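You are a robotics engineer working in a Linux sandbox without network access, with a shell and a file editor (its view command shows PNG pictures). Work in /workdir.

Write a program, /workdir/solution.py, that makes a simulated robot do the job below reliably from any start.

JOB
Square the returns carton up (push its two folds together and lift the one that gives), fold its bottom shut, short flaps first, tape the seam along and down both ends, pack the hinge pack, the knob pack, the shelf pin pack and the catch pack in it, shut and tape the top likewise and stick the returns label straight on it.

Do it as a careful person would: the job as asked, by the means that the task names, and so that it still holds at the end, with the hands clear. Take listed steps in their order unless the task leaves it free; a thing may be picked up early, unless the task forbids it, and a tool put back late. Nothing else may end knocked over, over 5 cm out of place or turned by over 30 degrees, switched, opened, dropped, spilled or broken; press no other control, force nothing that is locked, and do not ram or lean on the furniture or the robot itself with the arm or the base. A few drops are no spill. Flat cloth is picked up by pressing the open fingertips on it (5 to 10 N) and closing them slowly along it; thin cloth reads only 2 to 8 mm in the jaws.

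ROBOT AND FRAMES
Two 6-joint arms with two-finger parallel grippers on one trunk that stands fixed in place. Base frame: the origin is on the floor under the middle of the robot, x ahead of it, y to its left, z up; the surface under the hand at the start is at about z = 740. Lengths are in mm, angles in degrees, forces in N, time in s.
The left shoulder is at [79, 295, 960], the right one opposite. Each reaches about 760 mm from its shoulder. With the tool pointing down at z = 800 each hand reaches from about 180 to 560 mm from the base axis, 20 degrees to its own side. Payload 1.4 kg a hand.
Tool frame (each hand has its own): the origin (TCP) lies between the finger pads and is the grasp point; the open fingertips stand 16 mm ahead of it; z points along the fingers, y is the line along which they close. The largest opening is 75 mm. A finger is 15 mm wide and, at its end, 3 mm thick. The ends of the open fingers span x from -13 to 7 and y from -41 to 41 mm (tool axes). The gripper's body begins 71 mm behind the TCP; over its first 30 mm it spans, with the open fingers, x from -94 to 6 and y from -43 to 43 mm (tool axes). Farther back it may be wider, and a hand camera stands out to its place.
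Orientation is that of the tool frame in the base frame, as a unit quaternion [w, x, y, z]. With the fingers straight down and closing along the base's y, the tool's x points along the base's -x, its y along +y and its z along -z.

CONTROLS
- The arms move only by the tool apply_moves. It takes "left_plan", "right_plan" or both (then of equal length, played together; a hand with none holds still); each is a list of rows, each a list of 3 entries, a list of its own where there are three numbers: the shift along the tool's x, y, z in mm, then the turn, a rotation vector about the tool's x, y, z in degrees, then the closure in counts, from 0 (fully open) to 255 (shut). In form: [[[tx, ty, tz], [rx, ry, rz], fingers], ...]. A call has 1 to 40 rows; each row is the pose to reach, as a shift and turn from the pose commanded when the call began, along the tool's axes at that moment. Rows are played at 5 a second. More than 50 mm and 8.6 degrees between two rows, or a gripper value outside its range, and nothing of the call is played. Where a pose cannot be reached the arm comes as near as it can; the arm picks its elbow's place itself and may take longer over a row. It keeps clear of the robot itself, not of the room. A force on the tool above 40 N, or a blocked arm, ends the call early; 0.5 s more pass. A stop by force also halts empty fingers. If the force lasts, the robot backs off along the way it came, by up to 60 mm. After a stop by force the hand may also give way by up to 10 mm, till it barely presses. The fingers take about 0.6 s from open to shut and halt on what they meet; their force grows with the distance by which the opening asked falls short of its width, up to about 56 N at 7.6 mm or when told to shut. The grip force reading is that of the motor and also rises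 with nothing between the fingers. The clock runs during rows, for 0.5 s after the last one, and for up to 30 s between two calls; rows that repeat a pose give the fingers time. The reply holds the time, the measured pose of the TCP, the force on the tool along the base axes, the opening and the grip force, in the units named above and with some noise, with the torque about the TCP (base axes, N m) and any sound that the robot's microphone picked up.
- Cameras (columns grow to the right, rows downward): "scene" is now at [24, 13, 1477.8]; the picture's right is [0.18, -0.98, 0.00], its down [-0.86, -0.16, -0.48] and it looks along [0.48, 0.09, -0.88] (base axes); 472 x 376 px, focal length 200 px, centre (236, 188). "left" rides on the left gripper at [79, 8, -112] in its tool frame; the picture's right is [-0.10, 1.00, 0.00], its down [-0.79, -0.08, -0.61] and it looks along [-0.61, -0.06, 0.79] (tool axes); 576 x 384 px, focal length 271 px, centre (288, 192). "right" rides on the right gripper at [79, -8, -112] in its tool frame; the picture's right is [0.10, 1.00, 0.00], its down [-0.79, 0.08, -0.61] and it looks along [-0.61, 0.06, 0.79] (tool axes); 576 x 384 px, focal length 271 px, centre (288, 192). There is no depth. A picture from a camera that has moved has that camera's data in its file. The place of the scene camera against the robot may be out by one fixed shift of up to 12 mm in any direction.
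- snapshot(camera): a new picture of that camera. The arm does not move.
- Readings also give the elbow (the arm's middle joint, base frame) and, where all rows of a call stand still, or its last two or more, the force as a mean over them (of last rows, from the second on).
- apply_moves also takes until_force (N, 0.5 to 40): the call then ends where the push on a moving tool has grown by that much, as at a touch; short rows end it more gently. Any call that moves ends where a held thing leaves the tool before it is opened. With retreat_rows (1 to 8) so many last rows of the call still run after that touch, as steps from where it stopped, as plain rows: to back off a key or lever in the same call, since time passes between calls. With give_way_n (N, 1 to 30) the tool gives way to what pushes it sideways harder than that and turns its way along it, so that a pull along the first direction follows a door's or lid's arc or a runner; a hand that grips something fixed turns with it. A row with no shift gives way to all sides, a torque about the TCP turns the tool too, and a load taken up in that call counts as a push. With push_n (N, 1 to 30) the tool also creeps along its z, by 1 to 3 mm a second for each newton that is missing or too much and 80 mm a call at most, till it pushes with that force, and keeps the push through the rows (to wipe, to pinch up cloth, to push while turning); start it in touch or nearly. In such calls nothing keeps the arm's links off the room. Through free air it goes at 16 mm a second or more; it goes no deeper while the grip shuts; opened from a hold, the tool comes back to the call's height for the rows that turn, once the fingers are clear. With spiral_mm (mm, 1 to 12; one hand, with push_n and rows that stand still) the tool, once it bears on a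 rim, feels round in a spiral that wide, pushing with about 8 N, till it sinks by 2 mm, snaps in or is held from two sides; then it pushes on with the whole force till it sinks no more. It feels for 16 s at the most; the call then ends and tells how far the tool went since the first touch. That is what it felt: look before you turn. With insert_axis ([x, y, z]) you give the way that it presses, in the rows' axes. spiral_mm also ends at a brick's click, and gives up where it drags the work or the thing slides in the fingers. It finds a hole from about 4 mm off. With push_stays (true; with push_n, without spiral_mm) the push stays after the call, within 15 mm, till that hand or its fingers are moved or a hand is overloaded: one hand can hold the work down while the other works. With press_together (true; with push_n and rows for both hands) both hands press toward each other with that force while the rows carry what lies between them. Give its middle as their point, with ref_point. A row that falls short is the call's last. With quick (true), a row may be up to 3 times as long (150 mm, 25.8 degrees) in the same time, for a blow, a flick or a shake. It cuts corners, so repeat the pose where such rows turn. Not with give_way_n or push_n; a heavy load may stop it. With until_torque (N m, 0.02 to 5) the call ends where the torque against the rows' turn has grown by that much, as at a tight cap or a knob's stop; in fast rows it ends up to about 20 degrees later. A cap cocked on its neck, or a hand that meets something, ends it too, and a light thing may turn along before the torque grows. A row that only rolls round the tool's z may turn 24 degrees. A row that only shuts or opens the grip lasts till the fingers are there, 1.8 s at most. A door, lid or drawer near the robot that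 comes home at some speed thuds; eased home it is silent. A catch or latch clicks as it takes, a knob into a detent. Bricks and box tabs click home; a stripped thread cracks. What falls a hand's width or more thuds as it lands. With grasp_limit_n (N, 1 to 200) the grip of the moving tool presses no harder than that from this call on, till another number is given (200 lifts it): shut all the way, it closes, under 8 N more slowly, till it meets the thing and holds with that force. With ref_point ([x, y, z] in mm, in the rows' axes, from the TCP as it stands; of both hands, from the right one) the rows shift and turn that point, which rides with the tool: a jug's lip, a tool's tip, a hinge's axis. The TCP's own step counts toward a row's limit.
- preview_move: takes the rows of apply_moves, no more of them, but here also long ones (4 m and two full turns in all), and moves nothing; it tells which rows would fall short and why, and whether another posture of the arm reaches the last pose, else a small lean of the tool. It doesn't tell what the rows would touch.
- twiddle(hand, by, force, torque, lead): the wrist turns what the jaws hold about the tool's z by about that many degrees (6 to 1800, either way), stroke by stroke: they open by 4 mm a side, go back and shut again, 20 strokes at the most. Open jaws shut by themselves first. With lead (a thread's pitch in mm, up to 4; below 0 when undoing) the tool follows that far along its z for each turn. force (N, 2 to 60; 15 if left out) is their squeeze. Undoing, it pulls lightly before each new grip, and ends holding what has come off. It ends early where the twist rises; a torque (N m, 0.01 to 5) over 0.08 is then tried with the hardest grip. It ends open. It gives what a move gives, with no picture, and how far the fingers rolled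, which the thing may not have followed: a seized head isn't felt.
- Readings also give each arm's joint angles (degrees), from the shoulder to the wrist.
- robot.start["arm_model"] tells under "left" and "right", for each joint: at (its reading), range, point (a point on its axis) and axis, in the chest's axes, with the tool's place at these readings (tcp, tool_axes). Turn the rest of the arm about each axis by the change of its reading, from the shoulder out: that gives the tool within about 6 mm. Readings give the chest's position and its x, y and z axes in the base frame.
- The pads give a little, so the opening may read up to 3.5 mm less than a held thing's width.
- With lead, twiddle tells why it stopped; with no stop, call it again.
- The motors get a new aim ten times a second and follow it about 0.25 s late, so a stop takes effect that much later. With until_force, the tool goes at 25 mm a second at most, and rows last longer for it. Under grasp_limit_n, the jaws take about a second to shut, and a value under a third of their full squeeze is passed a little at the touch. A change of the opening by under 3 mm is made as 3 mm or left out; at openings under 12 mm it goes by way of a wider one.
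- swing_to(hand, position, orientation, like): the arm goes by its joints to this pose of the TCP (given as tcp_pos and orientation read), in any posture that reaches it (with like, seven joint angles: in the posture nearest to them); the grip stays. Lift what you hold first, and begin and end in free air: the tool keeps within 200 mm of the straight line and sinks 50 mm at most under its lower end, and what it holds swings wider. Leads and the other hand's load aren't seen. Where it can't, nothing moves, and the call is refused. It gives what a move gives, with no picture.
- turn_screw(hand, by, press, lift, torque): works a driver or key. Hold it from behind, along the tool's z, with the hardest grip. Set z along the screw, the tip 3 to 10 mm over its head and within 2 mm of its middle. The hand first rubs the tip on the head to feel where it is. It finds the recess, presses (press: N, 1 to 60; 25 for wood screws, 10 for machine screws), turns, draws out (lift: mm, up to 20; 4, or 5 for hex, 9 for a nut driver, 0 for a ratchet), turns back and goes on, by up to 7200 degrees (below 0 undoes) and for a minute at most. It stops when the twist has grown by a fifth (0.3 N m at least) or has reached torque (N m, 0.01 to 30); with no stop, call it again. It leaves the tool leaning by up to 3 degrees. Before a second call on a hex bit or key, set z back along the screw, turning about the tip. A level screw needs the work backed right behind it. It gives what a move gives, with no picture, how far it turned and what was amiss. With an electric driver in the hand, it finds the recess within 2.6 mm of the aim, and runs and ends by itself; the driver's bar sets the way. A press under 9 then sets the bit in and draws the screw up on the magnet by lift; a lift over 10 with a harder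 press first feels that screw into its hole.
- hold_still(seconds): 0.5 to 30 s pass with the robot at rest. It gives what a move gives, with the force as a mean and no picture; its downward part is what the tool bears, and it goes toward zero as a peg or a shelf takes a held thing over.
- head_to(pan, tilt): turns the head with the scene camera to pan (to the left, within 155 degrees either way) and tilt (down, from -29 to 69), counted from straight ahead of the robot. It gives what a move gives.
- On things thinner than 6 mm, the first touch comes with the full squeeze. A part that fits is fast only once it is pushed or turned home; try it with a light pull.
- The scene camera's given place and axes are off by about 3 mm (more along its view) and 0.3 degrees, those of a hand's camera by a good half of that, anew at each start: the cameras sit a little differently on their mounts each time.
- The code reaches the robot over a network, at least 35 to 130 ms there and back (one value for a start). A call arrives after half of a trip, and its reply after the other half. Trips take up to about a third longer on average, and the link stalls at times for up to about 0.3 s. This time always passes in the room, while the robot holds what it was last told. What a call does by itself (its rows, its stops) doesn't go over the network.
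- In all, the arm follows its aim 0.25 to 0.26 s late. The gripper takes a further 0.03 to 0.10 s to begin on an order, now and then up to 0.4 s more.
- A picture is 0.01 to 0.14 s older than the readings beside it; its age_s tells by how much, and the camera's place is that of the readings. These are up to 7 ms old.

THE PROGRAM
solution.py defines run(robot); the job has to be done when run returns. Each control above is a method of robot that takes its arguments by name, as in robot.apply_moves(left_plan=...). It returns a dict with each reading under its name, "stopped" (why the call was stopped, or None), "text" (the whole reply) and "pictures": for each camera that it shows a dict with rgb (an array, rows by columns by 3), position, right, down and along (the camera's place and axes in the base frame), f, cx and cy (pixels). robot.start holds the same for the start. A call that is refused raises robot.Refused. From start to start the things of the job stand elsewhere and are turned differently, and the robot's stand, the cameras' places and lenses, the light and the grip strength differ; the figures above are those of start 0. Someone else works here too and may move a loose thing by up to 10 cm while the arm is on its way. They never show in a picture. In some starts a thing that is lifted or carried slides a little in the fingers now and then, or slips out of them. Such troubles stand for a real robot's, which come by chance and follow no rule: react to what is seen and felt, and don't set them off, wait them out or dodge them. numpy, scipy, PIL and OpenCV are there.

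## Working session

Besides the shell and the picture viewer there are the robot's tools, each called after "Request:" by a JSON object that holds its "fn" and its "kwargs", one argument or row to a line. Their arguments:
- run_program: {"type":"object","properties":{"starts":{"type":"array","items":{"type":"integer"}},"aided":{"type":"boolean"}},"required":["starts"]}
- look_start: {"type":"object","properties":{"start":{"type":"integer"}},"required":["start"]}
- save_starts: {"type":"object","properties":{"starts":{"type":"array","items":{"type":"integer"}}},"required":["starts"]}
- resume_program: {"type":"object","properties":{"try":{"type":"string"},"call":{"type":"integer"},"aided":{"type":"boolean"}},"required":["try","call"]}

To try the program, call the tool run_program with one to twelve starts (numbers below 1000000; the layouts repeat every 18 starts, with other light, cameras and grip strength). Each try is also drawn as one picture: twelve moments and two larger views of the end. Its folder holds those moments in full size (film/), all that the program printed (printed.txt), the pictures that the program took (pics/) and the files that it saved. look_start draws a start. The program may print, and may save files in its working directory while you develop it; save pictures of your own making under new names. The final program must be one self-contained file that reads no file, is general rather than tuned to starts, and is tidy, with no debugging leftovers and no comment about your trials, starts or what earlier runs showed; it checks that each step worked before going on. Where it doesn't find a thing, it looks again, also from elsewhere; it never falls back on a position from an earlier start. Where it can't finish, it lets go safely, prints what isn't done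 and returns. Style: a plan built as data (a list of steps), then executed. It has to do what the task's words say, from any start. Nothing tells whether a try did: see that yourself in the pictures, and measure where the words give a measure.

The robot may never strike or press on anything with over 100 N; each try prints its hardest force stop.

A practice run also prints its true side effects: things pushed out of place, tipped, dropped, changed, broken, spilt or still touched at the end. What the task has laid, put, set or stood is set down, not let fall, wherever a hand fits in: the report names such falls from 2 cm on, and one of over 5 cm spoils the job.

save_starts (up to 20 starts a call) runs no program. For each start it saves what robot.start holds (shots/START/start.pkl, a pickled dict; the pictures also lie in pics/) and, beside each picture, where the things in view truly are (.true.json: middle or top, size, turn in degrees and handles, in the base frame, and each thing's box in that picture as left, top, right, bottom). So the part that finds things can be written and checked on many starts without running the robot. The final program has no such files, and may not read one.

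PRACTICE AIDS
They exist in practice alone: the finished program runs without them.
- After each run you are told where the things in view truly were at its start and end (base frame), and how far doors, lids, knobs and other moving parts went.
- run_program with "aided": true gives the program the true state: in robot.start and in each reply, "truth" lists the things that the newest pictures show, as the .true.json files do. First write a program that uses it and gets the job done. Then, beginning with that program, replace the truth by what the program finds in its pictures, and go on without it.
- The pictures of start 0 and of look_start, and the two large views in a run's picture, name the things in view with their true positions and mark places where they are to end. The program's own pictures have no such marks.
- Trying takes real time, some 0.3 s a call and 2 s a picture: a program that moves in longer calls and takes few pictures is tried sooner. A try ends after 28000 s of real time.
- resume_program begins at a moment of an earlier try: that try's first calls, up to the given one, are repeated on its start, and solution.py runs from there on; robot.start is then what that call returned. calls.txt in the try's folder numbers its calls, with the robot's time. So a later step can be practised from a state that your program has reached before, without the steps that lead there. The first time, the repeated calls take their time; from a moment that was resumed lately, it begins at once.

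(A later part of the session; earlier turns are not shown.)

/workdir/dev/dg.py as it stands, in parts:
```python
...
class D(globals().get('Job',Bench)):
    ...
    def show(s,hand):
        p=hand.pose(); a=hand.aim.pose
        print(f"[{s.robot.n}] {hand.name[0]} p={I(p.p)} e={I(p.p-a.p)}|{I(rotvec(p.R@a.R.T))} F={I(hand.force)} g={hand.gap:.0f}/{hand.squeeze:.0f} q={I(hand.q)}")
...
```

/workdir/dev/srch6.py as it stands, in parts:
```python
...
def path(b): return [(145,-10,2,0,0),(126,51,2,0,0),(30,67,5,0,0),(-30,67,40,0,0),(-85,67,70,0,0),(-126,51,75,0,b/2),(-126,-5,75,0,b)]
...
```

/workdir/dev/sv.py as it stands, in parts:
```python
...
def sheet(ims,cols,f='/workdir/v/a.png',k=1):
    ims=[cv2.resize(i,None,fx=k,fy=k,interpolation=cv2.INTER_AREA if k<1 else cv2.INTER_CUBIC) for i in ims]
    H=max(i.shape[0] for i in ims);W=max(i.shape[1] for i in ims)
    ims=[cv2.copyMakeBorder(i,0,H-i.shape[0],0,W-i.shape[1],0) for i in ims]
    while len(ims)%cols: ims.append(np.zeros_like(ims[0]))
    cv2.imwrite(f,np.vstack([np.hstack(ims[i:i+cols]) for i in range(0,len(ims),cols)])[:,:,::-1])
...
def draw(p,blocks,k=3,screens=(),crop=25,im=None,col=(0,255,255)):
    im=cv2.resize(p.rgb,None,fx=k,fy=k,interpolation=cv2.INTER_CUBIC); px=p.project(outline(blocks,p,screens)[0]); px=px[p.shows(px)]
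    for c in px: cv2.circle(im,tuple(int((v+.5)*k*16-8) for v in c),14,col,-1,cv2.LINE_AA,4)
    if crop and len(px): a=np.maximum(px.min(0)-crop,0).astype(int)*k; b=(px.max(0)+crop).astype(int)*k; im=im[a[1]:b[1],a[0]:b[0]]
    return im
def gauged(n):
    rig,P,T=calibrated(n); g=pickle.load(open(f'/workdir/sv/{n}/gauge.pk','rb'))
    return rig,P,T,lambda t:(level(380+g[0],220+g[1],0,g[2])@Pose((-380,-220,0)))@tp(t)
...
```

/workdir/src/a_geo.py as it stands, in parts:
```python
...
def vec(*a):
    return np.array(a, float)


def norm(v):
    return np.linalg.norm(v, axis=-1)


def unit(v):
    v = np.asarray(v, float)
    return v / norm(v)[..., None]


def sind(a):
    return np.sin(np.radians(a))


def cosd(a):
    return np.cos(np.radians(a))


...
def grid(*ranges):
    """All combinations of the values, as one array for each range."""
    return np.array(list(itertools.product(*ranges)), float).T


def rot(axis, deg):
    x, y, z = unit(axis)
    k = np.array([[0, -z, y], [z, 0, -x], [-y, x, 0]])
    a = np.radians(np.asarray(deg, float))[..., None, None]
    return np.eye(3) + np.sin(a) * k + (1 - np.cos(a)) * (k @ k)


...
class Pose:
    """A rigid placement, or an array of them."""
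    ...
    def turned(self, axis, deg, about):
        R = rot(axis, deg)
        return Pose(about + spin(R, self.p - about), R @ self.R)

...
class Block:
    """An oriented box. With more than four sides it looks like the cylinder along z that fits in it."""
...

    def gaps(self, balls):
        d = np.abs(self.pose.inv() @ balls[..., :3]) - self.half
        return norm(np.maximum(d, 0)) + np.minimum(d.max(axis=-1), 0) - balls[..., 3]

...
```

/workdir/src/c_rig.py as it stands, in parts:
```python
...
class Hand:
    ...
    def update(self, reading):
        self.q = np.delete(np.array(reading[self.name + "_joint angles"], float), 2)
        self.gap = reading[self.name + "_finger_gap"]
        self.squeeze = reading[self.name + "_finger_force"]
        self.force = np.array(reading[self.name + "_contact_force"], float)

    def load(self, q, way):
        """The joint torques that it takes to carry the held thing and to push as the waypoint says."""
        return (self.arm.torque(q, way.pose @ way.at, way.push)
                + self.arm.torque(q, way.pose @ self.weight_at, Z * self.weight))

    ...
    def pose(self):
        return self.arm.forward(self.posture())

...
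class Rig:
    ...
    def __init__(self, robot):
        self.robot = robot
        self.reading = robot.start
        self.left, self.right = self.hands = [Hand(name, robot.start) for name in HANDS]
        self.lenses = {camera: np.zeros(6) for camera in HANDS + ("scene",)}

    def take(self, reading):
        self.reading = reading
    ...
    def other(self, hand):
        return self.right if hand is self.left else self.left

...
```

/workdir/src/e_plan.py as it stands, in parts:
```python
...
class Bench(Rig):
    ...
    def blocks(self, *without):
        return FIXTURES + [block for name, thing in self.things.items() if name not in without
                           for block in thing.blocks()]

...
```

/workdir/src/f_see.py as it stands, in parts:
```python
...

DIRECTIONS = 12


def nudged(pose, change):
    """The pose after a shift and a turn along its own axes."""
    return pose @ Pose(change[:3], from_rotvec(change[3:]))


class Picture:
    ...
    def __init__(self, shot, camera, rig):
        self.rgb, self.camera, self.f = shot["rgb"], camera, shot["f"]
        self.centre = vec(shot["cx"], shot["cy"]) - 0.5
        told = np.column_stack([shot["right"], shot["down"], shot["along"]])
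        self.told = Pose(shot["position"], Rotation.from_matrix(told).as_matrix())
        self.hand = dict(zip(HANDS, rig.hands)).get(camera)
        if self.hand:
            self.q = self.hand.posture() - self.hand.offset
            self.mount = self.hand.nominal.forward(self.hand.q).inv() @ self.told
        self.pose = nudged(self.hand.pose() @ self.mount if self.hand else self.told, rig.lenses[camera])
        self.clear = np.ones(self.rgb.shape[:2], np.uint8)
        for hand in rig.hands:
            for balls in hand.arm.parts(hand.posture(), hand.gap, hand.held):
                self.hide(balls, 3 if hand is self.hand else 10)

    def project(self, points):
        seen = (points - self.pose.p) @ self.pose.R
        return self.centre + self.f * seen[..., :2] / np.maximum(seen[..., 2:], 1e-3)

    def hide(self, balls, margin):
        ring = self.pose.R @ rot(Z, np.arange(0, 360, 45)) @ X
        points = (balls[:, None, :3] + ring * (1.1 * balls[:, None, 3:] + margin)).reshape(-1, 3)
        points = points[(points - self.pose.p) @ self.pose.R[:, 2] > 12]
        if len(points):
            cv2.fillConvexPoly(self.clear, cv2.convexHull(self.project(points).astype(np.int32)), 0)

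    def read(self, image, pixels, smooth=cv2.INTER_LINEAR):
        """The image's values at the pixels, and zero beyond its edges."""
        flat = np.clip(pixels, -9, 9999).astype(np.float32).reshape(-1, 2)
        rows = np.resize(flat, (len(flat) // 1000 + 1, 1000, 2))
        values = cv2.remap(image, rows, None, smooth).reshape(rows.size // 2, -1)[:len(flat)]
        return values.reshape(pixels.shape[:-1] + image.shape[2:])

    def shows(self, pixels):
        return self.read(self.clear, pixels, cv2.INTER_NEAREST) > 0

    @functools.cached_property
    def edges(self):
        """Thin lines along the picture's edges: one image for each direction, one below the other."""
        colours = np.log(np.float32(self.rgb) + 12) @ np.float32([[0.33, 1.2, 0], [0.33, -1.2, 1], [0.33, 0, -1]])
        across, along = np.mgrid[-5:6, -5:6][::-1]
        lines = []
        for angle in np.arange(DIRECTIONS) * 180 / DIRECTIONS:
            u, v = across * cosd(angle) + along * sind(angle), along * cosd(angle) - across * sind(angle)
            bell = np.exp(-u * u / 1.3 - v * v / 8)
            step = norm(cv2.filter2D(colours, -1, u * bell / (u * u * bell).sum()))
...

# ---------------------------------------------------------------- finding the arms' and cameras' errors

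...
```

```bash
cd /workdir; cat > /tmp/t.py <<'E'
import sys; sys.path.insert(0,'/workdir/dev')
from sv import *
ims=[pickle.load(open(f'/workdir/sv/{n}/scene.pkl','rb'))['rgb'][40:300] for n in range(0,18,2)]
sheet(ims,3,k=1.3)
E
python3 /tmp/t.py
```

```text
(no output)
```

View /workdir/v/a.png

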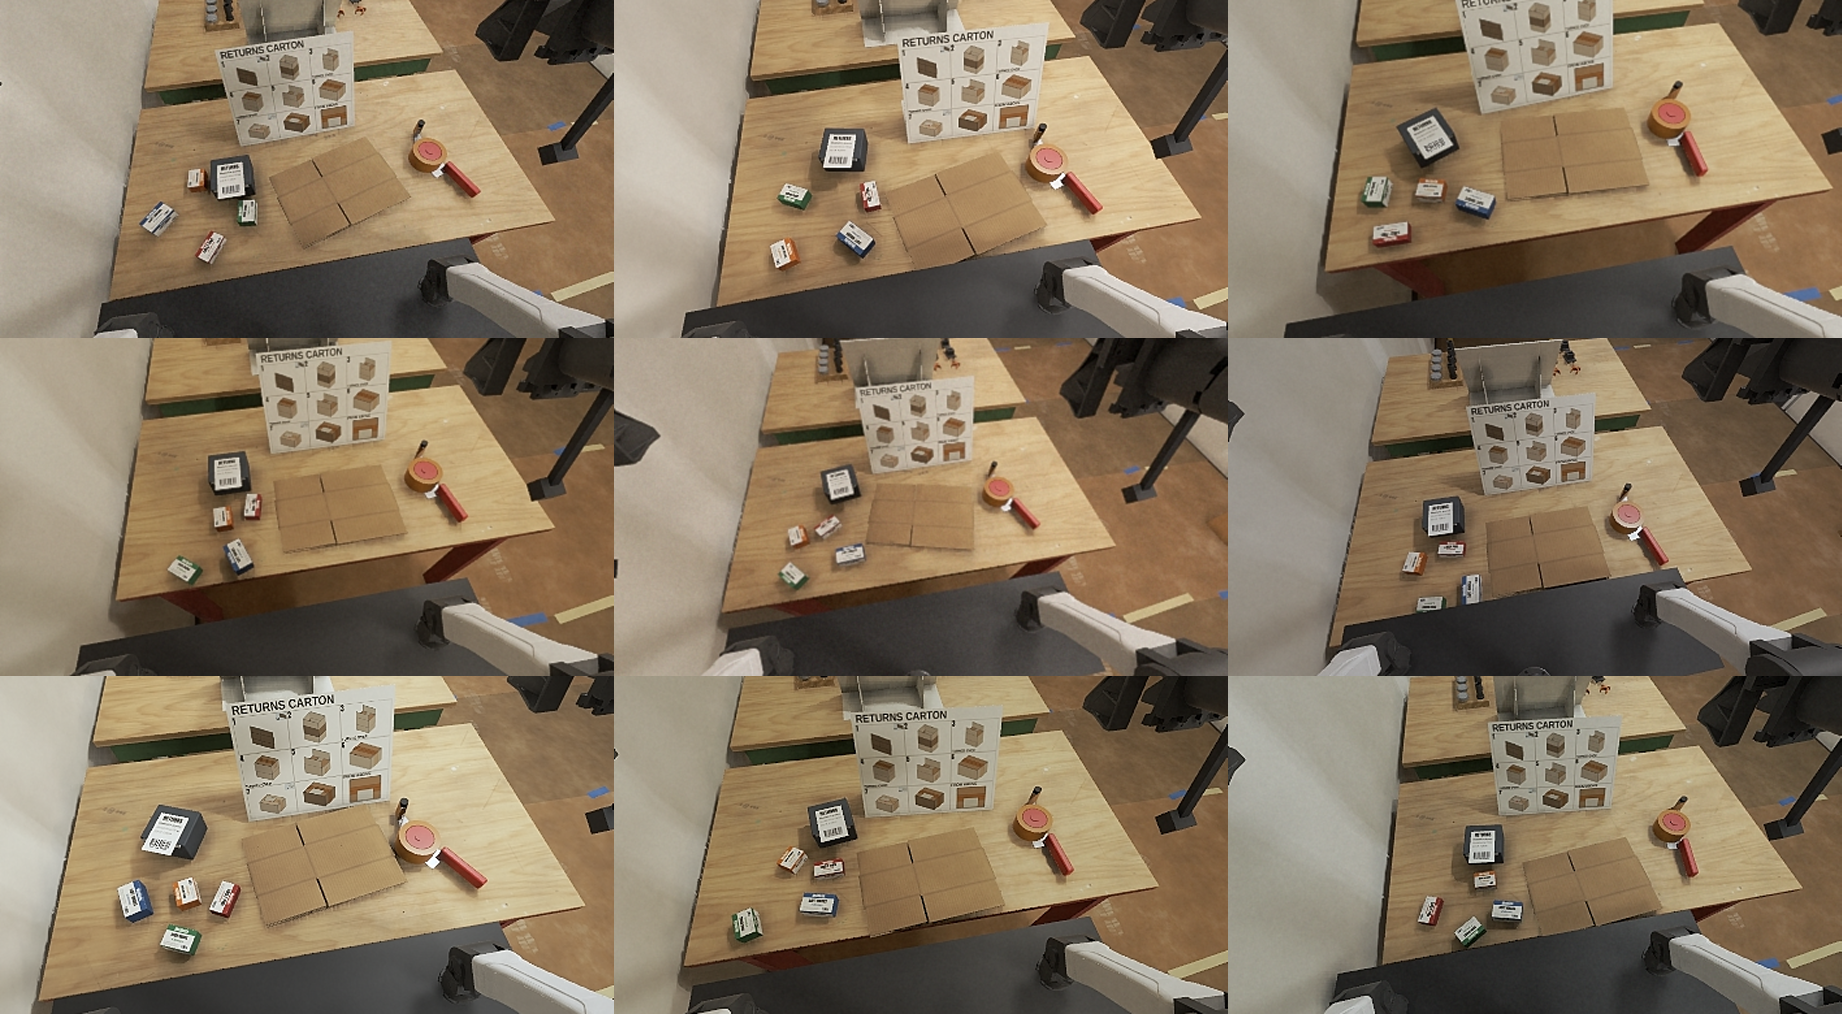

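```bash
cd /workdir; cat > /tmp/t.py <<'E'
import sys; sys.path.insert(0,'/workdir/dev')
from sv import *
T=pickle.load(open('sv/5/truth.pk','rb'))
for k,t in T.items(): print(k,{a:b for a,b in t.items() if a not in('name','box')})
E
python3 /tmp/t.py; cat dev/lay.py; ls shots | tr '\n' ' '
```

```text
returns carton {'centre': [393.0, -97.0, 742.0], 'size': [220.0, 106.0, 4.0], 'yaw': -90.0, 'tilt': 0, 'foot_top_z': [740.0, 743.0]}
hinge pack {'centre': [292.0, 218.0, 760.0], 'size': [85.0, 52.0, 40.0], 'yaw': 31.0, 'tilt': 0, 'foot_top_z': [740.0, 780.0]}
returns carton inside {'top': [346.0, -97.0, 823.0], 'size': [208.0, 148.0], 'yaw': -90.0}
knob pack {'centre': [344.0, 339.0, 759.0], 'size': [70.0, 50.0, 38.0], 'yaw': 170.0, 'tilt': 0, 'foot_top_z': [740.0, 778.0]}
shelf pin pack {'centre': [500.0, 291.0, 755.0], 'size': [80.0, 45.0, 30.0], 'yaw': 85.0, 'tilt': 0, 'foot_top_z': [740.0, 770.0]}
catch pack {'centre': [422.0, 123.0, 757.0], 'size': [65.0, 50.0, 35.0], 'yaw': 173.0, 'tilt': 0, 'foot_top_z': [740.0, 775.0]}
returns label {'centre': [558.0, 144.0, 815.0], 'size': [76.0, 114.0, 0.0], 'yaw': -94.0, 'tilt': 0, 'foot_top_z': [814.0, 816.0]}
returns carton left bottom flap {'centre': [304.0, -67.0, 748.0], 'handles': [[271.0, -93.0, 749.0]], 'moves': 'turns', 'axis': [0.0, -1.0, 0.03], 'pivot': [344.0, -67.0, 748.0], 'now': 0.0, 'shut_open': [90.0, 0.0]}
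returns carton front bottom flap {'centre': [300.0, -97.0, 742.0], 'handles': [[267.0, -61.0, 742.0]], 'moves': 'turns', 'axis': [0.0, 1.0, 0.0], 'pivot': [340.0, -97.0, 742.0], 'now': 0.0, 'shut_open': [90.0, 0.0]}
returns carton left wall {'centre': [394.0, -67.0, 748.0], 'moves': 'turns', 'axis': [-1.0, 0.0, 0.0], 'pivot': [393.0, -147.0, 749.0], 'now': 2.0, 'shut_open': [90.0, 0.0]}
returns carton back bottom flap {'centre': [299.0, -257.0, 751.0], 'handles': [[267.0, -293.0, 751.0]], 'moves': 'turns', 'axis': [0.0, -1.0, 0.0], 'pivot': [340.0, -257.0, 751.0], 'now': 0.0, 'shut_open': [90.0, 0.0]}
returns carton back wall {'centre': [393.0, -257.0, 751.0], 'moves': 'turns', 'axis': [-1.0, 0.0, 0.0], 'pivot': [393.0, -367.0, 749.0], 'now': 178.0, 'shut_open': [90.0, 0.0]}
returns carton left top flap {'centre': [483.0, -67.0, 748.0], 'handles': [[516.0, -67.0, 748.0]], 'moves': 'turns', 'axis': [0.0, 1.0, -0.03], 'pivot': [443.0, -67.0, 748.0], 'now': 0.0, 'shut_open': [90.0, 0.0]}
returns carton front top flap {'centre': [487.0, -97.0, 742.0], 'handles': [[520.0, -97.0, 742.0]], 'moves': 'turns', 'axis': [0.0, -1.0, 0.0], 'pivot': [447.0, -97.0, 742.0], 'now': 0.0, 'shut_open': [90.0, 0.0]}
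returns carton back top flap {'centre': [487.0, -257.0, 751.0], 'handles': [[519.0, -257.0, 751.0]], 'moves': 'turns', 'axis': [0.0, 1.0, 0.0], 'pivot': [446.0, -257.0, 751.0], 'now': 0.0, 'shut_open': [90.0, 0.0]}
label feeder {'centre': [583.0, 142.0, 777.0], 'size': [120.0, 118.0, 75.0], 'yaw': -94.0, 'tilt': 0, 'foot_top_z': [740.0, 815.0]}
red tape gun {'centre': [398.0, -488.0, 769.0], 'size': [307.0, 125.0, 58.0], 'yaw': -16.0, 'tilt': 0, 'foot_top_z': [740.0, 798.0], 'handles': [[303.0, -479.0, 769.0]]}
carton leaflet {'centre': [745.0, -219.0, 873.0], 'size': [420.0, 193.0, 265.0], 'yaw': -85.0, 'tilt': 0, 'foot_top_z': [740.0, 1005.0]}
returns carton right wall {'centre': [393.0, -287.0, 745.0], 'moves': 'turns', 'axis': [-1.0, 0.0, 0.0], 'pivot': [393.0, -207.0, 743.0], 'now': 2.0, 'shut_open': [90.0, 0.0]}
returns carton right bottom flap {'centre': [303.0, -287.0, 745.0], 'handles': [[271.0, -261.0, 744.0]], 'moves': 'turns', 'axis': [0.0, 1.0, -0.03], 'pivot': [344.0, -287.0, 745.0], 'now': -0.0, 'shut_open': [90.0, 0.0]}
import json,glob,numpy as np,cv2
def load(n):
    T={}
    for f in sorted(glob.glob(f'/workdir/shots/{n}/pics/*.true.json')):
        d=json.load(open(f))
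        for v in d.values():
            if isinstance(v,list):
                for t in v: T[t['name']]=t
    return T
if __name__=='__main__':
  ims=[]
  for n in range(18):
    T=load(n); im=np.full((240,400,3),255,np.uint8); s=.3
    P=lambda p:(int(180-p[1]*s),int(250-p[0]*s))
    def rect(c,sz,yaw,col,off=0):
        u=np.array([np.cos(np.radians(yaw)),np.sin(np.radians(yaw))]);v=np.array([-u[1],u[0]]);c=np.array(c[:2])+u*off
        cv2.polylines(im,[np.array([P(c+a*u*sz[0]/2+b*v*sz[1]/2) for a,b in((1,1),(1,-1),(-1,-1),(-1,1))])],True,col)
    for x in (200,400,600): cv2.line(im,P((x,600)),P((x,-730)),(225,225,225))
    for y in (-300,0,300): cv2.line(im,P((0,y)),P((900,y)),(225,225,225))
    for k,t in T.items():
        if 'size' in t and 'centre' in t:
            if k=='returns carton': rect(t['centre'],(380,266),t['yaw'],(0,100,160),80); rect(t['centre'],t['size'],t['yaw'],(0,100,160))
            else: rect(t['centre'],t['size'],t['yaw'],(0,0,255) if 'gun' in k else (255,0,0) if 'pack' in k else (0,0,0))
    cv2.putText(im,str(n),(3,20),0,.6,(0,0,0)); cv2.rectangle(im,(0,0),(399,239),(0,0,0)); ims.append(im)
  ims+=[ims[0]*0]*2
  cv2.imwrite('/workdir/v/lay.png',np.vstack([np.hstack(ims[i:i+4]) for i in range(0,20,4)]))
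0 1 10 11 12 13 14 15 16 17 2 3 4 5 6 7 8 9 
```

```bash
cd /workdir; cat > /tmp/t.py <<'E'
import sys; sys.path.insert(0,'/workdir/dev')
from sv import *
from collections import defaultdict
acc=defaultdict(list); tt=defaultdict(list)
for n in range(0,18):
    rig,P,T,G=gauged(n)
    def col(p,pts):
        px=p.project(pts); sh=p.shows(px)
        return np.log(np.float32(p.read(p.rgb,px)[sh])+12)
    tab=MAP[40:300:6,120:780:6].reshape(-1,3)
    tint={c:np.median(np.vstack([col(p,tab) for p in P if p.camera==c]),axis=0) for c in HANDS+('scene',)}
    if n<6: print(n,[np.exp(v).round() for v in tint.values()],[np.exp(np.median(col(p,tab)[:,1])).round() for p in P if len(col(p,tab))])
    for p in P:
        def add(k,pts):
            c=col(p,pts)
            if len(c)>len(pts)*.8: acc[k,p.camera=='scene'].append(np.median(c,axis=0)-tint[p.camera])
        for k,t in T.items():
            if k.endswith('pack'):
                F=G(t); h=vec(*t['size'])/2; a,b=grid(np.linspace(-.7,.7,6),np.linspace(-.7,.7,6))
                add('top',F@(np.column_stack([a,b,a*0+1])*h))
                for ax in(0,1):
                  for s in(1,-1):
                    nn=F.R[:,ax]*s
                    if unit(p.pose.p-F.p)@nn>.4:
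                        q=np.column_stack([a,a,b]); q[:,ax]=s; add(k,F@(q*h))
        a,b=grid(np.linspace(-1,1,6),np.linspace(-1,1,6))
        add('carton',G(T['returns carton'])@np.column_stack([80+170*a,110*b,0*a+10]))
        add('handle',G(T['red tape gun'])@np.column_stack([-90+45*a,-18.5+4*b,0*a+14]))
        add('hub',G(T['red tape gun'])@np.column_stack([36+20*a,9+20*b,0*a+25]))
        add('roll',G(T['red tape gun'])@np.column_stack([36+45*np.cos(a*3+b),9+45*np.sin(a*3+b),0*a+25]))
        add('label',G(T['label feeder'])@np.column_stack([30*a,-26+45*b,0*a+38]))
        add('feeder',G(T['label feeder'])@np.column_stack([50*np.sign(a)+5*a,40*b,0*a+36]))
        if 'carton leaflet' in T and p.camera=='scene': add('leaflet',G(T['carton leaflet'])@Pose((0,-20,2), rot(X,-30))@np.column_stack([200*a,0*a,140*b]))
M=np.array([[0.33, 1.2, 0], [0.33, -1.2, 1], [0.33, 0, -1]])
for k,v in sorted(acc.items()): v=np.array(v)@M; print(k,len(v),np.percentile(v,(10,50,90),axis=0).T.round(2).tolist())
E
python3 /tmp/t.py
```

```text
0 [array([167., 143., 109.], dtype=float32), array([170., 135.,  99.], dtype=float32), array([167., 136., 101.], dtype=float32)] [np.float32(135.0), np.float32(126.0), np.float32(137.0), np.float32(148.0), np.float32(144.0), np.float32(133.0), np.float32(157.0), np.float32(130.0), np.float32(136.0), np.float32(157.0), np.float32(141.0), np.float32(154.0), np.float32(124.0), np.float32(124.0), np.float32(136.0)]
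1 [array([183., 147., 100.], dtype=float32), array([187., 151., 103.], dtype=float32), array([177., 157., 116.], dtype=float32)] [np.float32(143.0), np.float32(140.0), np.float32(139.0), np.float32(149.0), np.float32(138.0), np.float32(153.0), np.float32(156.0), np.float32(141.0), np.float32(162.0), np.float32(145.0), np.float32(138.0), np.float32(157.0), np.float32(145.0), np.float32(152.0), np.float32(157.0)]
2 [array([171., 140., 103.], dtype=float32), array([180., 147., 109.], dtype=float32), array([184., 150., 110.], dtype=float32)] [np.float32(131.0), np.float32(122.0), np.float32(132.0), np.float32(147.0), np.float32(146.0), np.float32(144.0), np.float32(153.0), np.float32(148.0), np.float32(150.0), np.float32(157.0), np.float32(147.0), np.float32(138.0), np.float32(139.0), np.float32(150.0), np.float32(150.0)]
3 [array([167., 142., 102.], dtype=float32), array([182., 152., 109.], dtype=float32), array([181., 153., 108.], dtype=float32)] [np.float32(125.0), np.float32(122.0), np.float32(135.0), np.float32(151.0), np.float32(145.0), np.float32(149.0), np.float32(154.0), np.float32(149.0), np.float32(145.0), np.float32(154.0), np.float32(156.0), np.float32(161.0), np.float32(147.0), np.float32(150.0), np.float32(153.0)]
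4 [array([172., 142., 104.], dtype=float32), array([159., 130.,  98.], dtype=float32), array([160., 129.,  94.], dtype=float32)] [np.float32(135.0), np.float32(139.0), np.float32(135.0), np.float32(147.0), np.float32(143.0), np.float32(138.0), np.float32(147.0), np.float32(110.0), np.float32(124.0), np.float32(147.0), np.float32(161.0), np.float32(138.0), np.float32(127.0), np.float32(133.0), np.float32(129.0)]
5 [array([189., 148., 102.], dtype=float32), array([139., 114.,  86.], dtype=float32), array([154., 126.,  92.], dtype=float32)] [np.float32(142.0), np.float32(143.0), np.float32(152.0), np.float32(147.0), np.float32(147.0), np.float32(143.0), np.float32(160.0), np.float32(114.0), np.float32(107.0), np.float32(130.0), np.float32(127.0), np.float32(120.0), np.float32(105.0), np.float32(120.0), np.float32(126.0)]
('carton', False) 19 [[-0.07, -0.01, 0.03], [-0.01, 0.01, 0.02], [-0.01, 0.01, 0.02]]
('carton', True) 18 [[-0.05, -0.02, 0.01], [-0.0, 0.01, 0.02], [0.0, 0.01, 0.02]]
('catch pack', False) 111 [[-1.06, -0.55, 0.15], [-0.13, 0.39, 0.46], [-0.2, 0.27, 0.34]]
('catch pack', True) 17 [[-1.16, -0.8, -0.47], [-0.06, 0.37, 0.44], [-0.13, 0.26, 0.34]]
('feeder', False) 43 [[-0.55, -0.47, -0.41], [-0.29, -0.25, -0.2], [-0.33, -0.32, -0.31]]
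('feeder', True) 18 [[-0.57, -0.52, -0.5], [-0.25, -0.24, -0.19], [-0.32, -0.3, -0.27]]
('handle', False) 70 [[-0.22, -0.1, 0.19], [0.21, 0.54, 0.72], [-0.25, -0.21, -0.14]]
('handle', True) 18 [[0.03, 0.12, 0.23], [0.21, 0.29, 0.39], [-0.24, -0.22, -0.19]]
('hinge pack', False) 87 [[-0.95, -0.56, 0.18], [-0.47, -0.41, -0.15], [-0.57, -0.52, -0.21]]
('hinge pack', True) 8 [[-1.05, -0.89, -0.16], [-0.4, -0.25, -0.12], [-0.48, -0.39, -0.19]]
('hub', False) 72 [[-0.23, -0.11, 0.04], [0.44, 0.64, 0.71], [-0.25, -0.22, -0.19]]
('hub', True) 18 [[0.02, 0.07, 0.13], [0.22, 0.37, 0.45], [-0.25, -0.24, -0.23]]
('knob pack', False) 78 [[-1.05, -0.67, 0.17], [-0.63, -0.55, -0.23], [-0.2, 0.01, 0.05]]
('knob pack', True) 14 [[-1.05, -0.76, -0.17], [-0.56, -0.47, -0.29], [-0.11, 0.04, 0.09]]
('label', False) 56 [[0.36, 0.42, 0.49], [-0.26, -0.23, -0.2], [-0.31, -0.28, -0.26]]
('label', True) 18 [[0.36, 0.4, 0.43], [-0.24, -0.23, -0.2], [-0.29, -0.27, -0.25]]
('leaflet', True) 16 [[0.24, 0.28, 0.34], [-0.21, -0.19, -0.16], [-0.24, -0.23, -0.2]]
('roll', False) 51 [[-0.11, -0.02, 0.09], [0.08, 0.13, 0.17], [0.14, 0.28, 0.36]]
('roll', True) 18 [[0.08, 0.13, 0.21], [0.0, 0.06, 0.1], [-0.06, 0.06, 0.13]]
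('shelf pin pack', False) 103 [[-1.09, -0.69, -0.05], [-0.1, 0.61, 0.69], [-0.21, -0.16, -0.11]]
('shelf pin pack', True) 12 [[-1.08, -0.93, -0.03], [-0.09, 0.41, 0.64], [-0.18, -0.07, 0.05]]
('top', False) 340 [[0.24, 0.36, 0.45], [-0.24, -0.2, -0.15], [-0.29, -0.25, -0.22]]
('top', True) 72 [[0.26, 0.34, 0.38], [-0.25, -0.19, -0.13], [-0.28, -0.24, -0.21]]
```

```bash
cd /workdir; cat > /tmp/t.py <<'E'
import sys; sys.path.insert(0,'/workdir/dev')
from sv import *
rig,P,T,G=gauged(4)
c=G(T['returns carton'])@vec(80,0,0)
p=P[9]
sc=[p.shows(p.project(G(T['returns carton'])@np.column_stack([80+190*a,133*b,0*a]))).mean() for p in P for a,b in [grid((-1,0,1),(-1,0,1))]]
print(np.round(sc,1))
p=P[int(np.argmax(sc[:-1]))]
e=lambda p:np.repeat(p.edges.reshape(12,-1,p.rgb.shape[1]).max(0)[...,None],3,2)
sheet([p.rgb,e(p),P[-1].rgb,e(P[-1])],2,k=1.5)
E
python3 /tmp/t.py
```

```text
[0.1 0.2 0.3 0.4 0.3 0.4 0.8 0.3 0.7 0.1 0.2 0.7 0.1 0.4 1. ]
```

View /workdir/v/a.png

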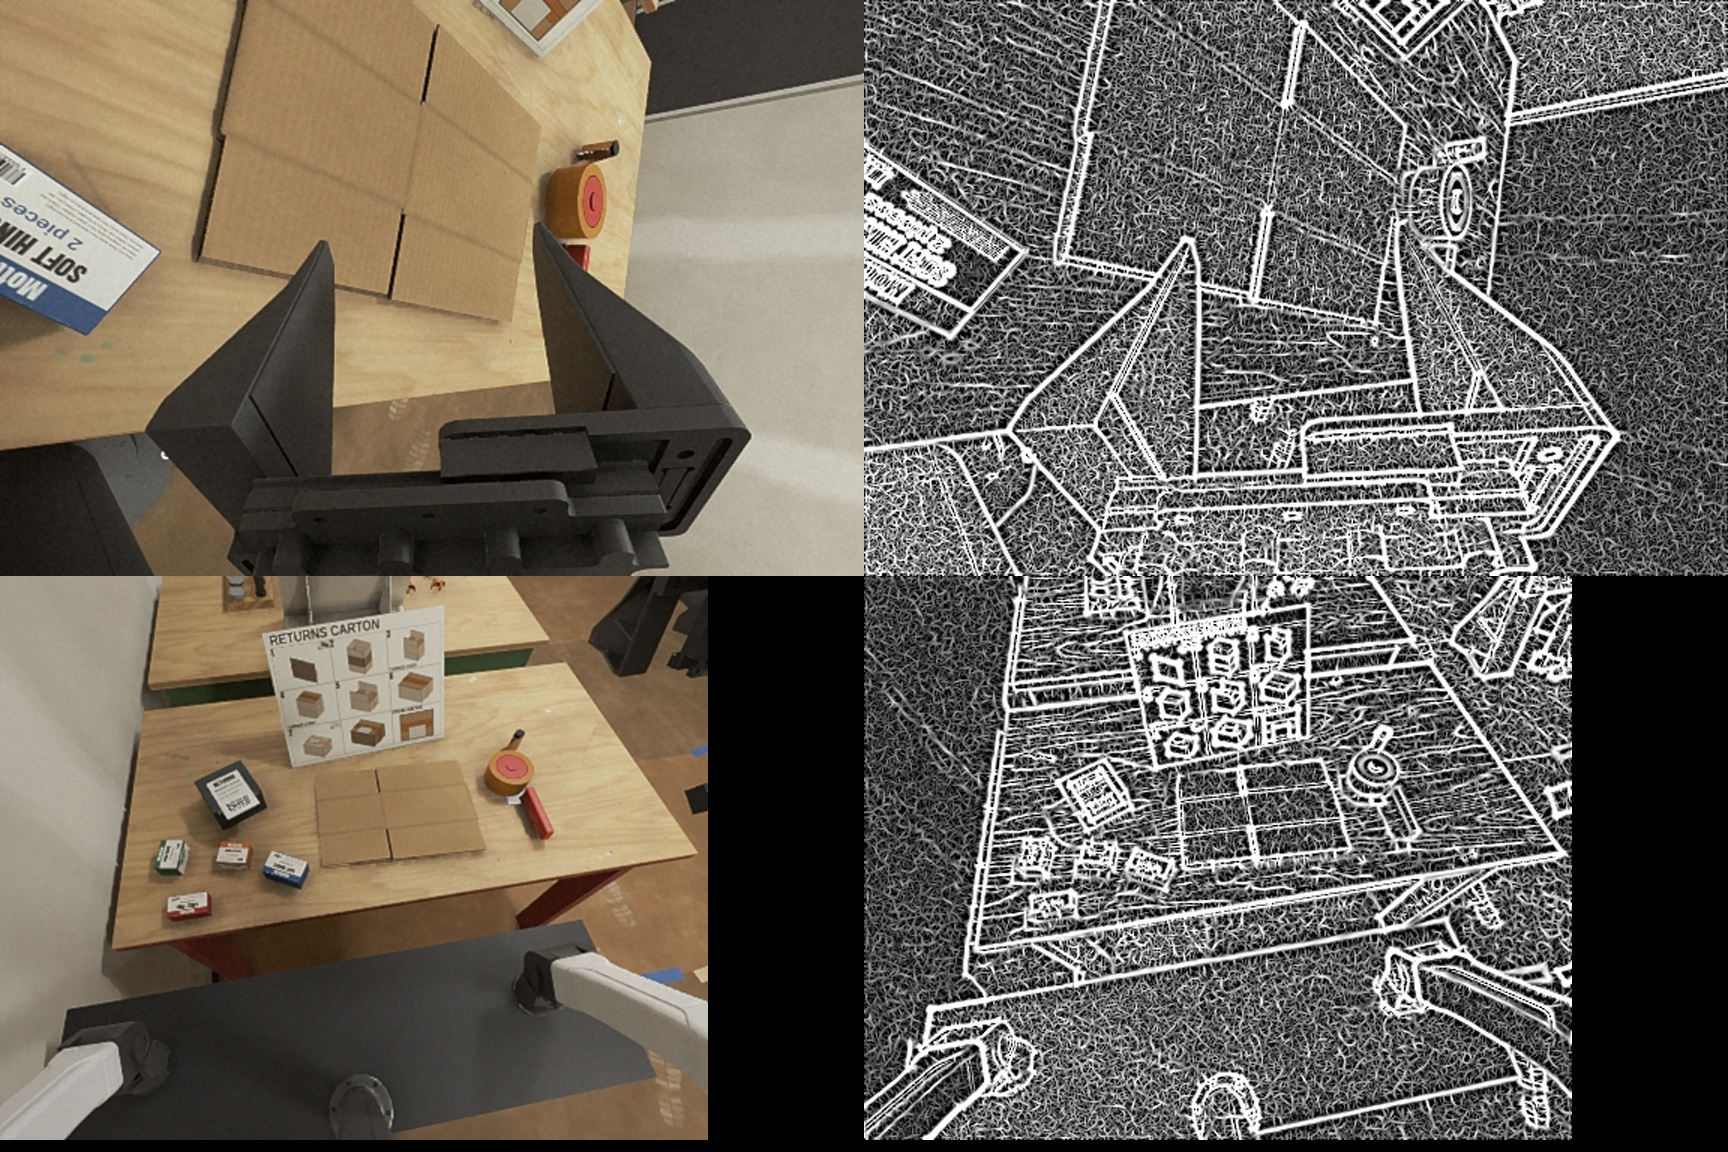

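```bash
cd /workdir; python3 - <<'E'
import re
s=open('src/f_see.py').read()
a=s.index("    @functools.cached_property\n    def edges"); b=s.index("# ---------------------------------------------------------------- finding the arms'")
s=s[:a]+'''    def colours(self, points):
        """Brightness, redness and yellowness at the points, counted from the table's, and which points are shown."""
        pixels = self.project(points)
        return shades(self.read(self.rgb, pixels)) - self.tint, self.shows(pixels)

    @functools.cached_property
    def halved(self):
        small = copy.copy(self)
        small.__dict__.pop("edges", None)
        small.rgb, small.clear = cv2.pyrDown(self.rgb), self.clear[::2, ::2].copy()
        small.f, small.centre = self.f / 2, self.centre / 2
        return small

    def coarse(self, point, size):
        """The picture shrunk till a pixel covers about that size at the point."""
        return self.halved.coarse(point, size) if 1.5 * norm(point - self.pose.p) < size * self.f else self

    @functools.cached_property
    def edges(self):
        """Thin lines along the picture's edges: one image for each direction, one below the other."""
        colours = np.sqrt(np.float32(self.rgb) + 20) @ OPPONENTS
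        across, along = np.mgrid[-5:6, -5:6][::-1]
        lines = []
        for angle in np.arange(DIRECTIONS) * 180 / DIRECTIONS:
            u, v = across * cosd(angle) + along * sind(angle), along * cosd(angle) - across * sind(angle)
            bell = np.exp(-u * u / 1.3 - v * v / 8)
            step = cv2.transform(cv2.filter2D(colours, -1, u * bell / (u * u * bell).sum()) ** 2, np.ones((1, 3)))
            step = np.log1p(step / (3 * np.median(step[::5, ::5]) + 1e-3))
            ridge = np.exp(-u * u / 8 - v * v / 1.3)
            lines.append(np.clip((step - cv2.filter2D(step, -1, ridge / ridge.sum())) * 300, 0, 255).astype(np.uint8))
        return np.vstack(lines)


'''+s[b:]
s=s.replace('''DIRECTIONS = 12

''','''DIRECTIONS = 12
OPPONENTS = np.float32([[0.33, 1.2, 0], [0.33, -1.2, 1], [0.33, 0, -1]])


def shades(rgb):
    return np.log(np.float32(rgb) + 12) @ OPPONENTS

''')
s=s.replace('''        self.clear = np.ones(''','''        self.tint = rig.tints[camera]
        self.clear = np.ones(''')
open('src/f_see.py','w').write(s)
s=open('src/c_rig.py').read()
s=s.replace('''for camera in HANDS + ("scene",)}
''','''for camera in HANDS + ("scene",)}
        self.tints = {camera: np.zeros(3) for camera in self.lenses}
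''')
open('src/c_rig.py','w').write(s)
E
python3 /tmp/t.py
```

```text
[0.1 0.2 0.3 0.4 0.3 0.4 0.8 0.3 0.7 0.1 0.2 0.7 0.1 0.4 1. ]
```

View /workdir/v/a.png

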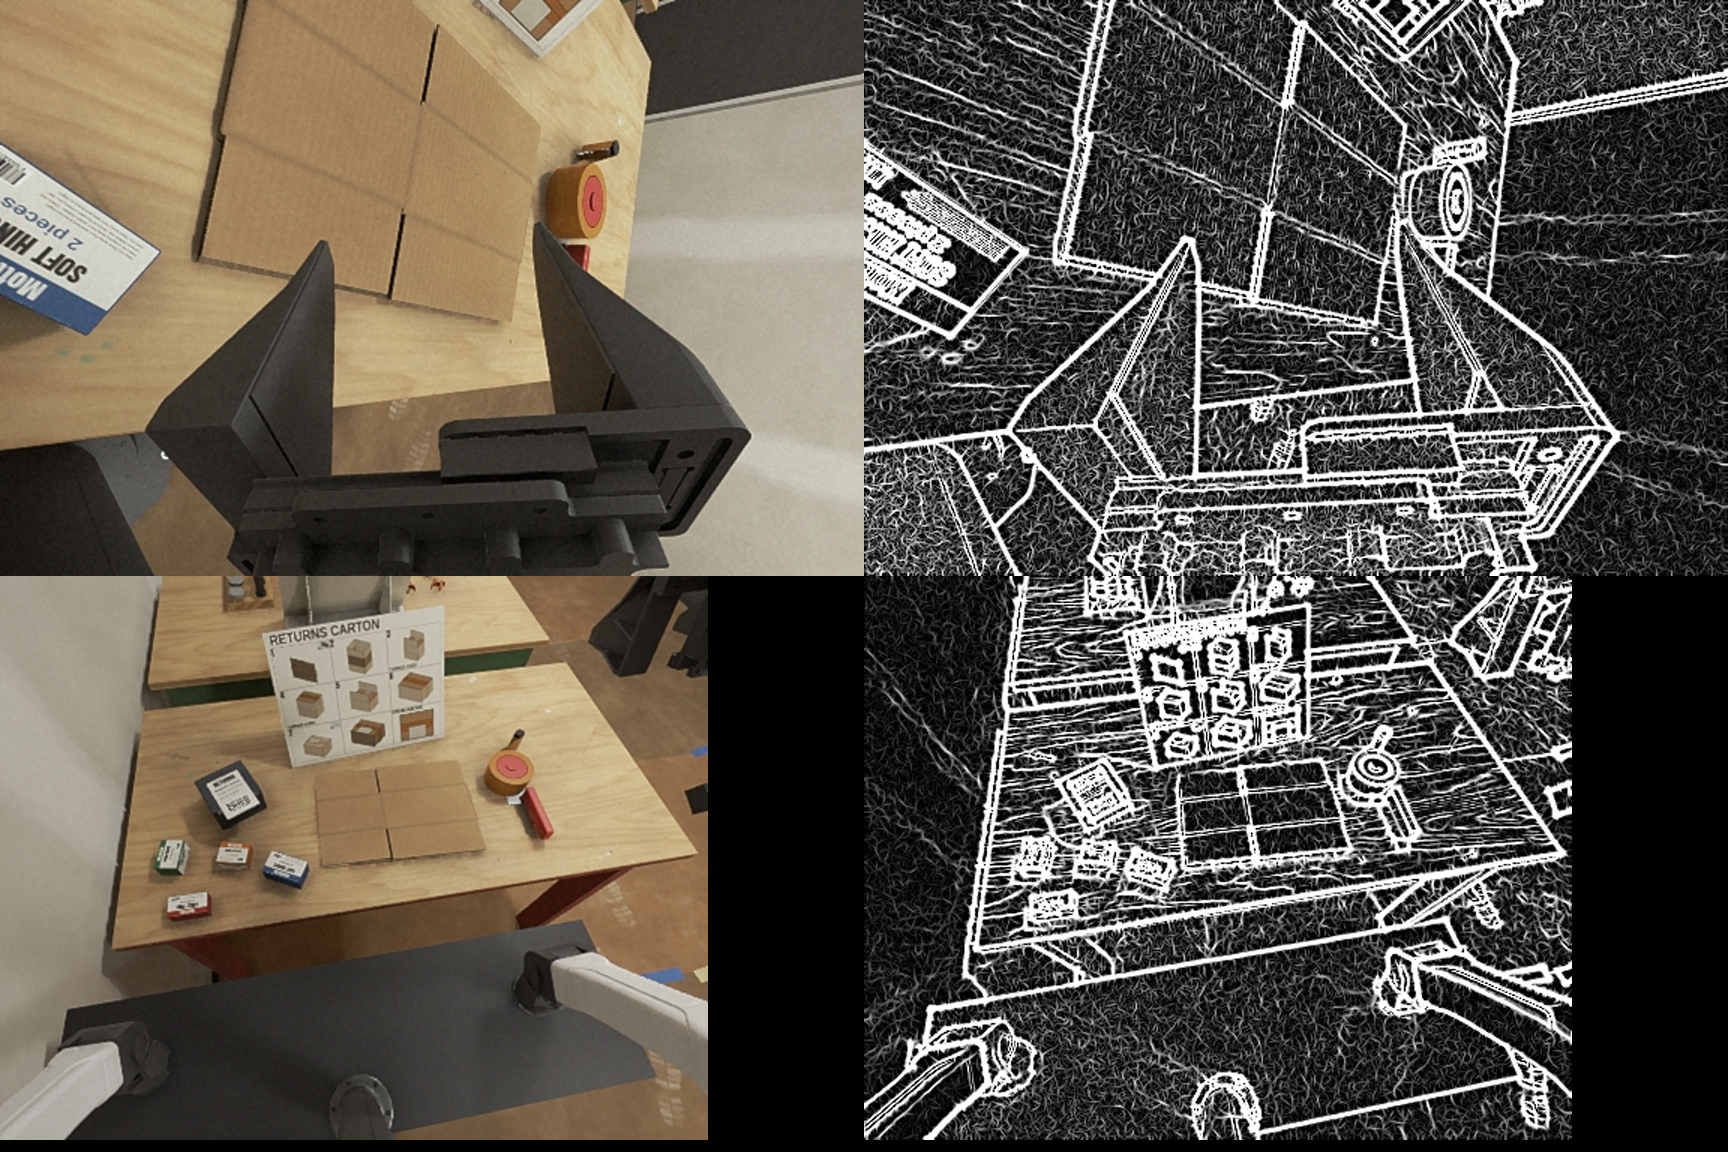

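```bash
cd /workdir; sed -i 's/ridge.sum())) \* 300/ridge.sum())) * 250/' src/f_see.py; cat > src/d_things.py <<'E'
from c_rig import *


# ---------------------------------------------------------------- the things of the job

TABLE = 740.0
TRUNK = [Block(Pose((30, 0, 885)), (250, 810, 30)), Block(Pose((15, 5, 1200)), (100, 100, 640))]


def box(middle, size, sides=4):
    return Block(Pose(middle), size, sides)


class Thing:
    """Something on the table. In its own frame, the blocks parts cover it, and the edges of the blocks shown are
    those that pictures show. It has its colour about its point mark, and looks the same after a turn by period."""
    parts = shown = colour = None
    mark, period = np.zeros(3), 360

    def __init__(self, pose):
        self.pose = pose

    def at(self, pose):
        twin = copy.copy(self)
        twin.pose = pose
        return twin

    def changed(self, x):
        return self.at(self.pose.turned(Z, x[2], self.pose.p) + (x[0], x[1], 0))

    def blocks(self):
        return [block.at(self.pose) for block in self.parts]

    def looks(self):
        return [block.at(self.pose) for block in self.shown] if self.shown else self.blocks()

    def balls(self, spacing=25.0):
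        return np.vstack([block.balls(spacing) for block in self.blocks()])


class Table(Thing):
    """The table, and the wall along its left edge."""
    parts = [box((0, 0, -50), (900, 2000, 100)), box((0, 720, 300), (1400, 100, 1200))]
    shown = [box((0, 0, -12), (700, 1300, 24))]


class Leaflet(Thing):
    shown = [Block(Pose((0, -20, 2), rot(X, -30)), (420, 3, 300))]
    parts = shown + [box((0, 30, 0), (420, 60, 130))]
    colour = (0.28, -0.19, -0.23)


class Feeder(Thing):
    LABEL = box((0, -26.5, 38), (76, 114, 0.4))
    parts = [box((0, 3.5, -0.5), (119, 107, 73)), LABEL]
    colour = (-0.47, -0.25, -0.32)


class Pack(Thing):
    period = 180

    def __init__(self, size, colour):
        super().__init__(Pose(Z * (TABLE + size[2] / 2)))
        self.size, self.colour, self.parts = vec(*size), colour, [box((0, 0, 0), size)]


class Gun(Thing):
    """x runs from the handle to the roller, and z is up while the gun lies on its side plate."""
    ROLLER, HEIGHT, WEIGHT, BALANCE = vec(141, -50.5, 0), 29.0, 5.0, vec(10, -5, 0)
    parts = [box((-90, -18.5, 0), (129, 22, 34)), box((36, 9, 0), (109, 72, 58)), box((36, 9, 0), (72, 109, 58)),
             box((108, -22, 0), (36, 50, 58)), box((141, -45, 0), (24, 35, 58))]
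    shown = [box((36.5, 9, 1.3), (107, 107, 47.5), 24), box((36.5, 9, 25.3), (72, 72, 0.4), 18),
             box((140.5, -51, 1.5), (24, 24, 51), 10), Block(Pose((-93.5, -18.5, 0), rot(Y, 90)), (33, 22, 121), 8)]
    colour, mark = (-0.1, 0.55, -0.21), vec(36, 9, 25)


class Carton(Thing):
    """x runs along the seam, z toward the upper end; the origin is midway between the walls.

    lean is the angle by which it is out of square, with the wall at +y shifted toward +x.
    angles holds how far each flap (end, kind, side) is folded in."""
    FLAP, SPAN = 81.0, (150, 216)
    SHORT, LONG = 0, 1

    def __init__(self, pose, lean):
        super().__init__(pose)
        self.lean = lean
        self.angles = {key: 0.0 for key in itertools.product((1, -1), (self.SHORT, self.LONG), (1, -1))}

    def at(self, pose):
        twin = super().at(pose)
        twin.angles = dict(self.angles)
        return twin

    def wall(self, kind, side):
        """A wall's frame: the origin is in its middle, x is the carton's z, z its outward normal."""
        slanted = rot(Z, -self.lean)
        out = side * (slanted @ X, Y)[kind]
        middle = side * (110 * X, slanted @ Y * 80)[kind] + 2 * out
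        return self.pose @ Pose(middle, np.column_stack([Z, np.cross(out, Z), out]))

    def flap(self, end, kind, side, angle=None):
        """A flap's frame: the origin is mid-hinge, x runs out along it, z is its outward normal."""
        angle = self.angles[end, kind, side] if angle is None else angle
        return self.wall(kind, side) @ Pose(X * end * (49, 53)[kind], rot(Z, 90 - 90 * end) @ rot(Y, angle))

    def fold(self, kind, angle, end=1):
        self.angles.update({(end, kind, side): angle for side in (1, -1)})

    def blocks(self, *without):
        walls = [Block(self.wall(kind, side), ((98, 164, 4), (106, 224, 4))[kind])
                 for kind in (self.SHORT, self.LONG) for side in (1, -1)]
        return walls + [Block(self.flap(*key) @ Pose(X * self.FLAP / 2), (self.FLAP, self.SPAN[key[1]], 4))
                        for key in self.angles if key not in without]
E
python3 - <<'E'
s=open('/workdir/src/a_geo.py').read()
s=s.replace('''    def gaps(self, balls):''','''    def at(self, frame):
        return Block(frame @ self.pose, 2 * self.half, self.sides)

    def gaps(self, balls):''')
open('/workdir/src/a_geo.py','w').write(s)
s=open('/workdir/src/e_plan.py').read()
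s=s.replace("return FIXTURES + [","return TRUNK + [")
open('/workdir/src/e_plan.py','w').write(s)
s=open('/workdir/src/f_see.py').read()
s=s.replace('''        for hand in rig.hands:
            for balls in hand.arm.parts''','''        self.hide(TRUNK[0].balls(60), 5)
        for hand in rig.hands:
            for balls in hand.arm.parts''')
open('/workdir/src/f_see.py','w').write(s)
E
cat > /tmp/t.py <<'E'
import sys; sys.path.insert(0,'/workdir/dev')
from sv import *
ims=[]
for n in (4,8,13):
    rig,P,T,G=gauged(n)
    t=T['returns carton']; F=G(t)
    c=Carton(Pose(F@vec(80,0,0)*(1,1,0)+Z*746.5,F.R@rot(X,90)),88)
    sc=[p.shows(p.project(c.balls(100)[:,:3])).mean() for p in P]
    for k in np.argsort(sc)[-3:-1]: ims.append(draw(P[k],c.looks(),k=2,crop=0))
sheet(ims,2,k=.8)
E
python3 /tmp/t.py
```

```text
(no output)
```

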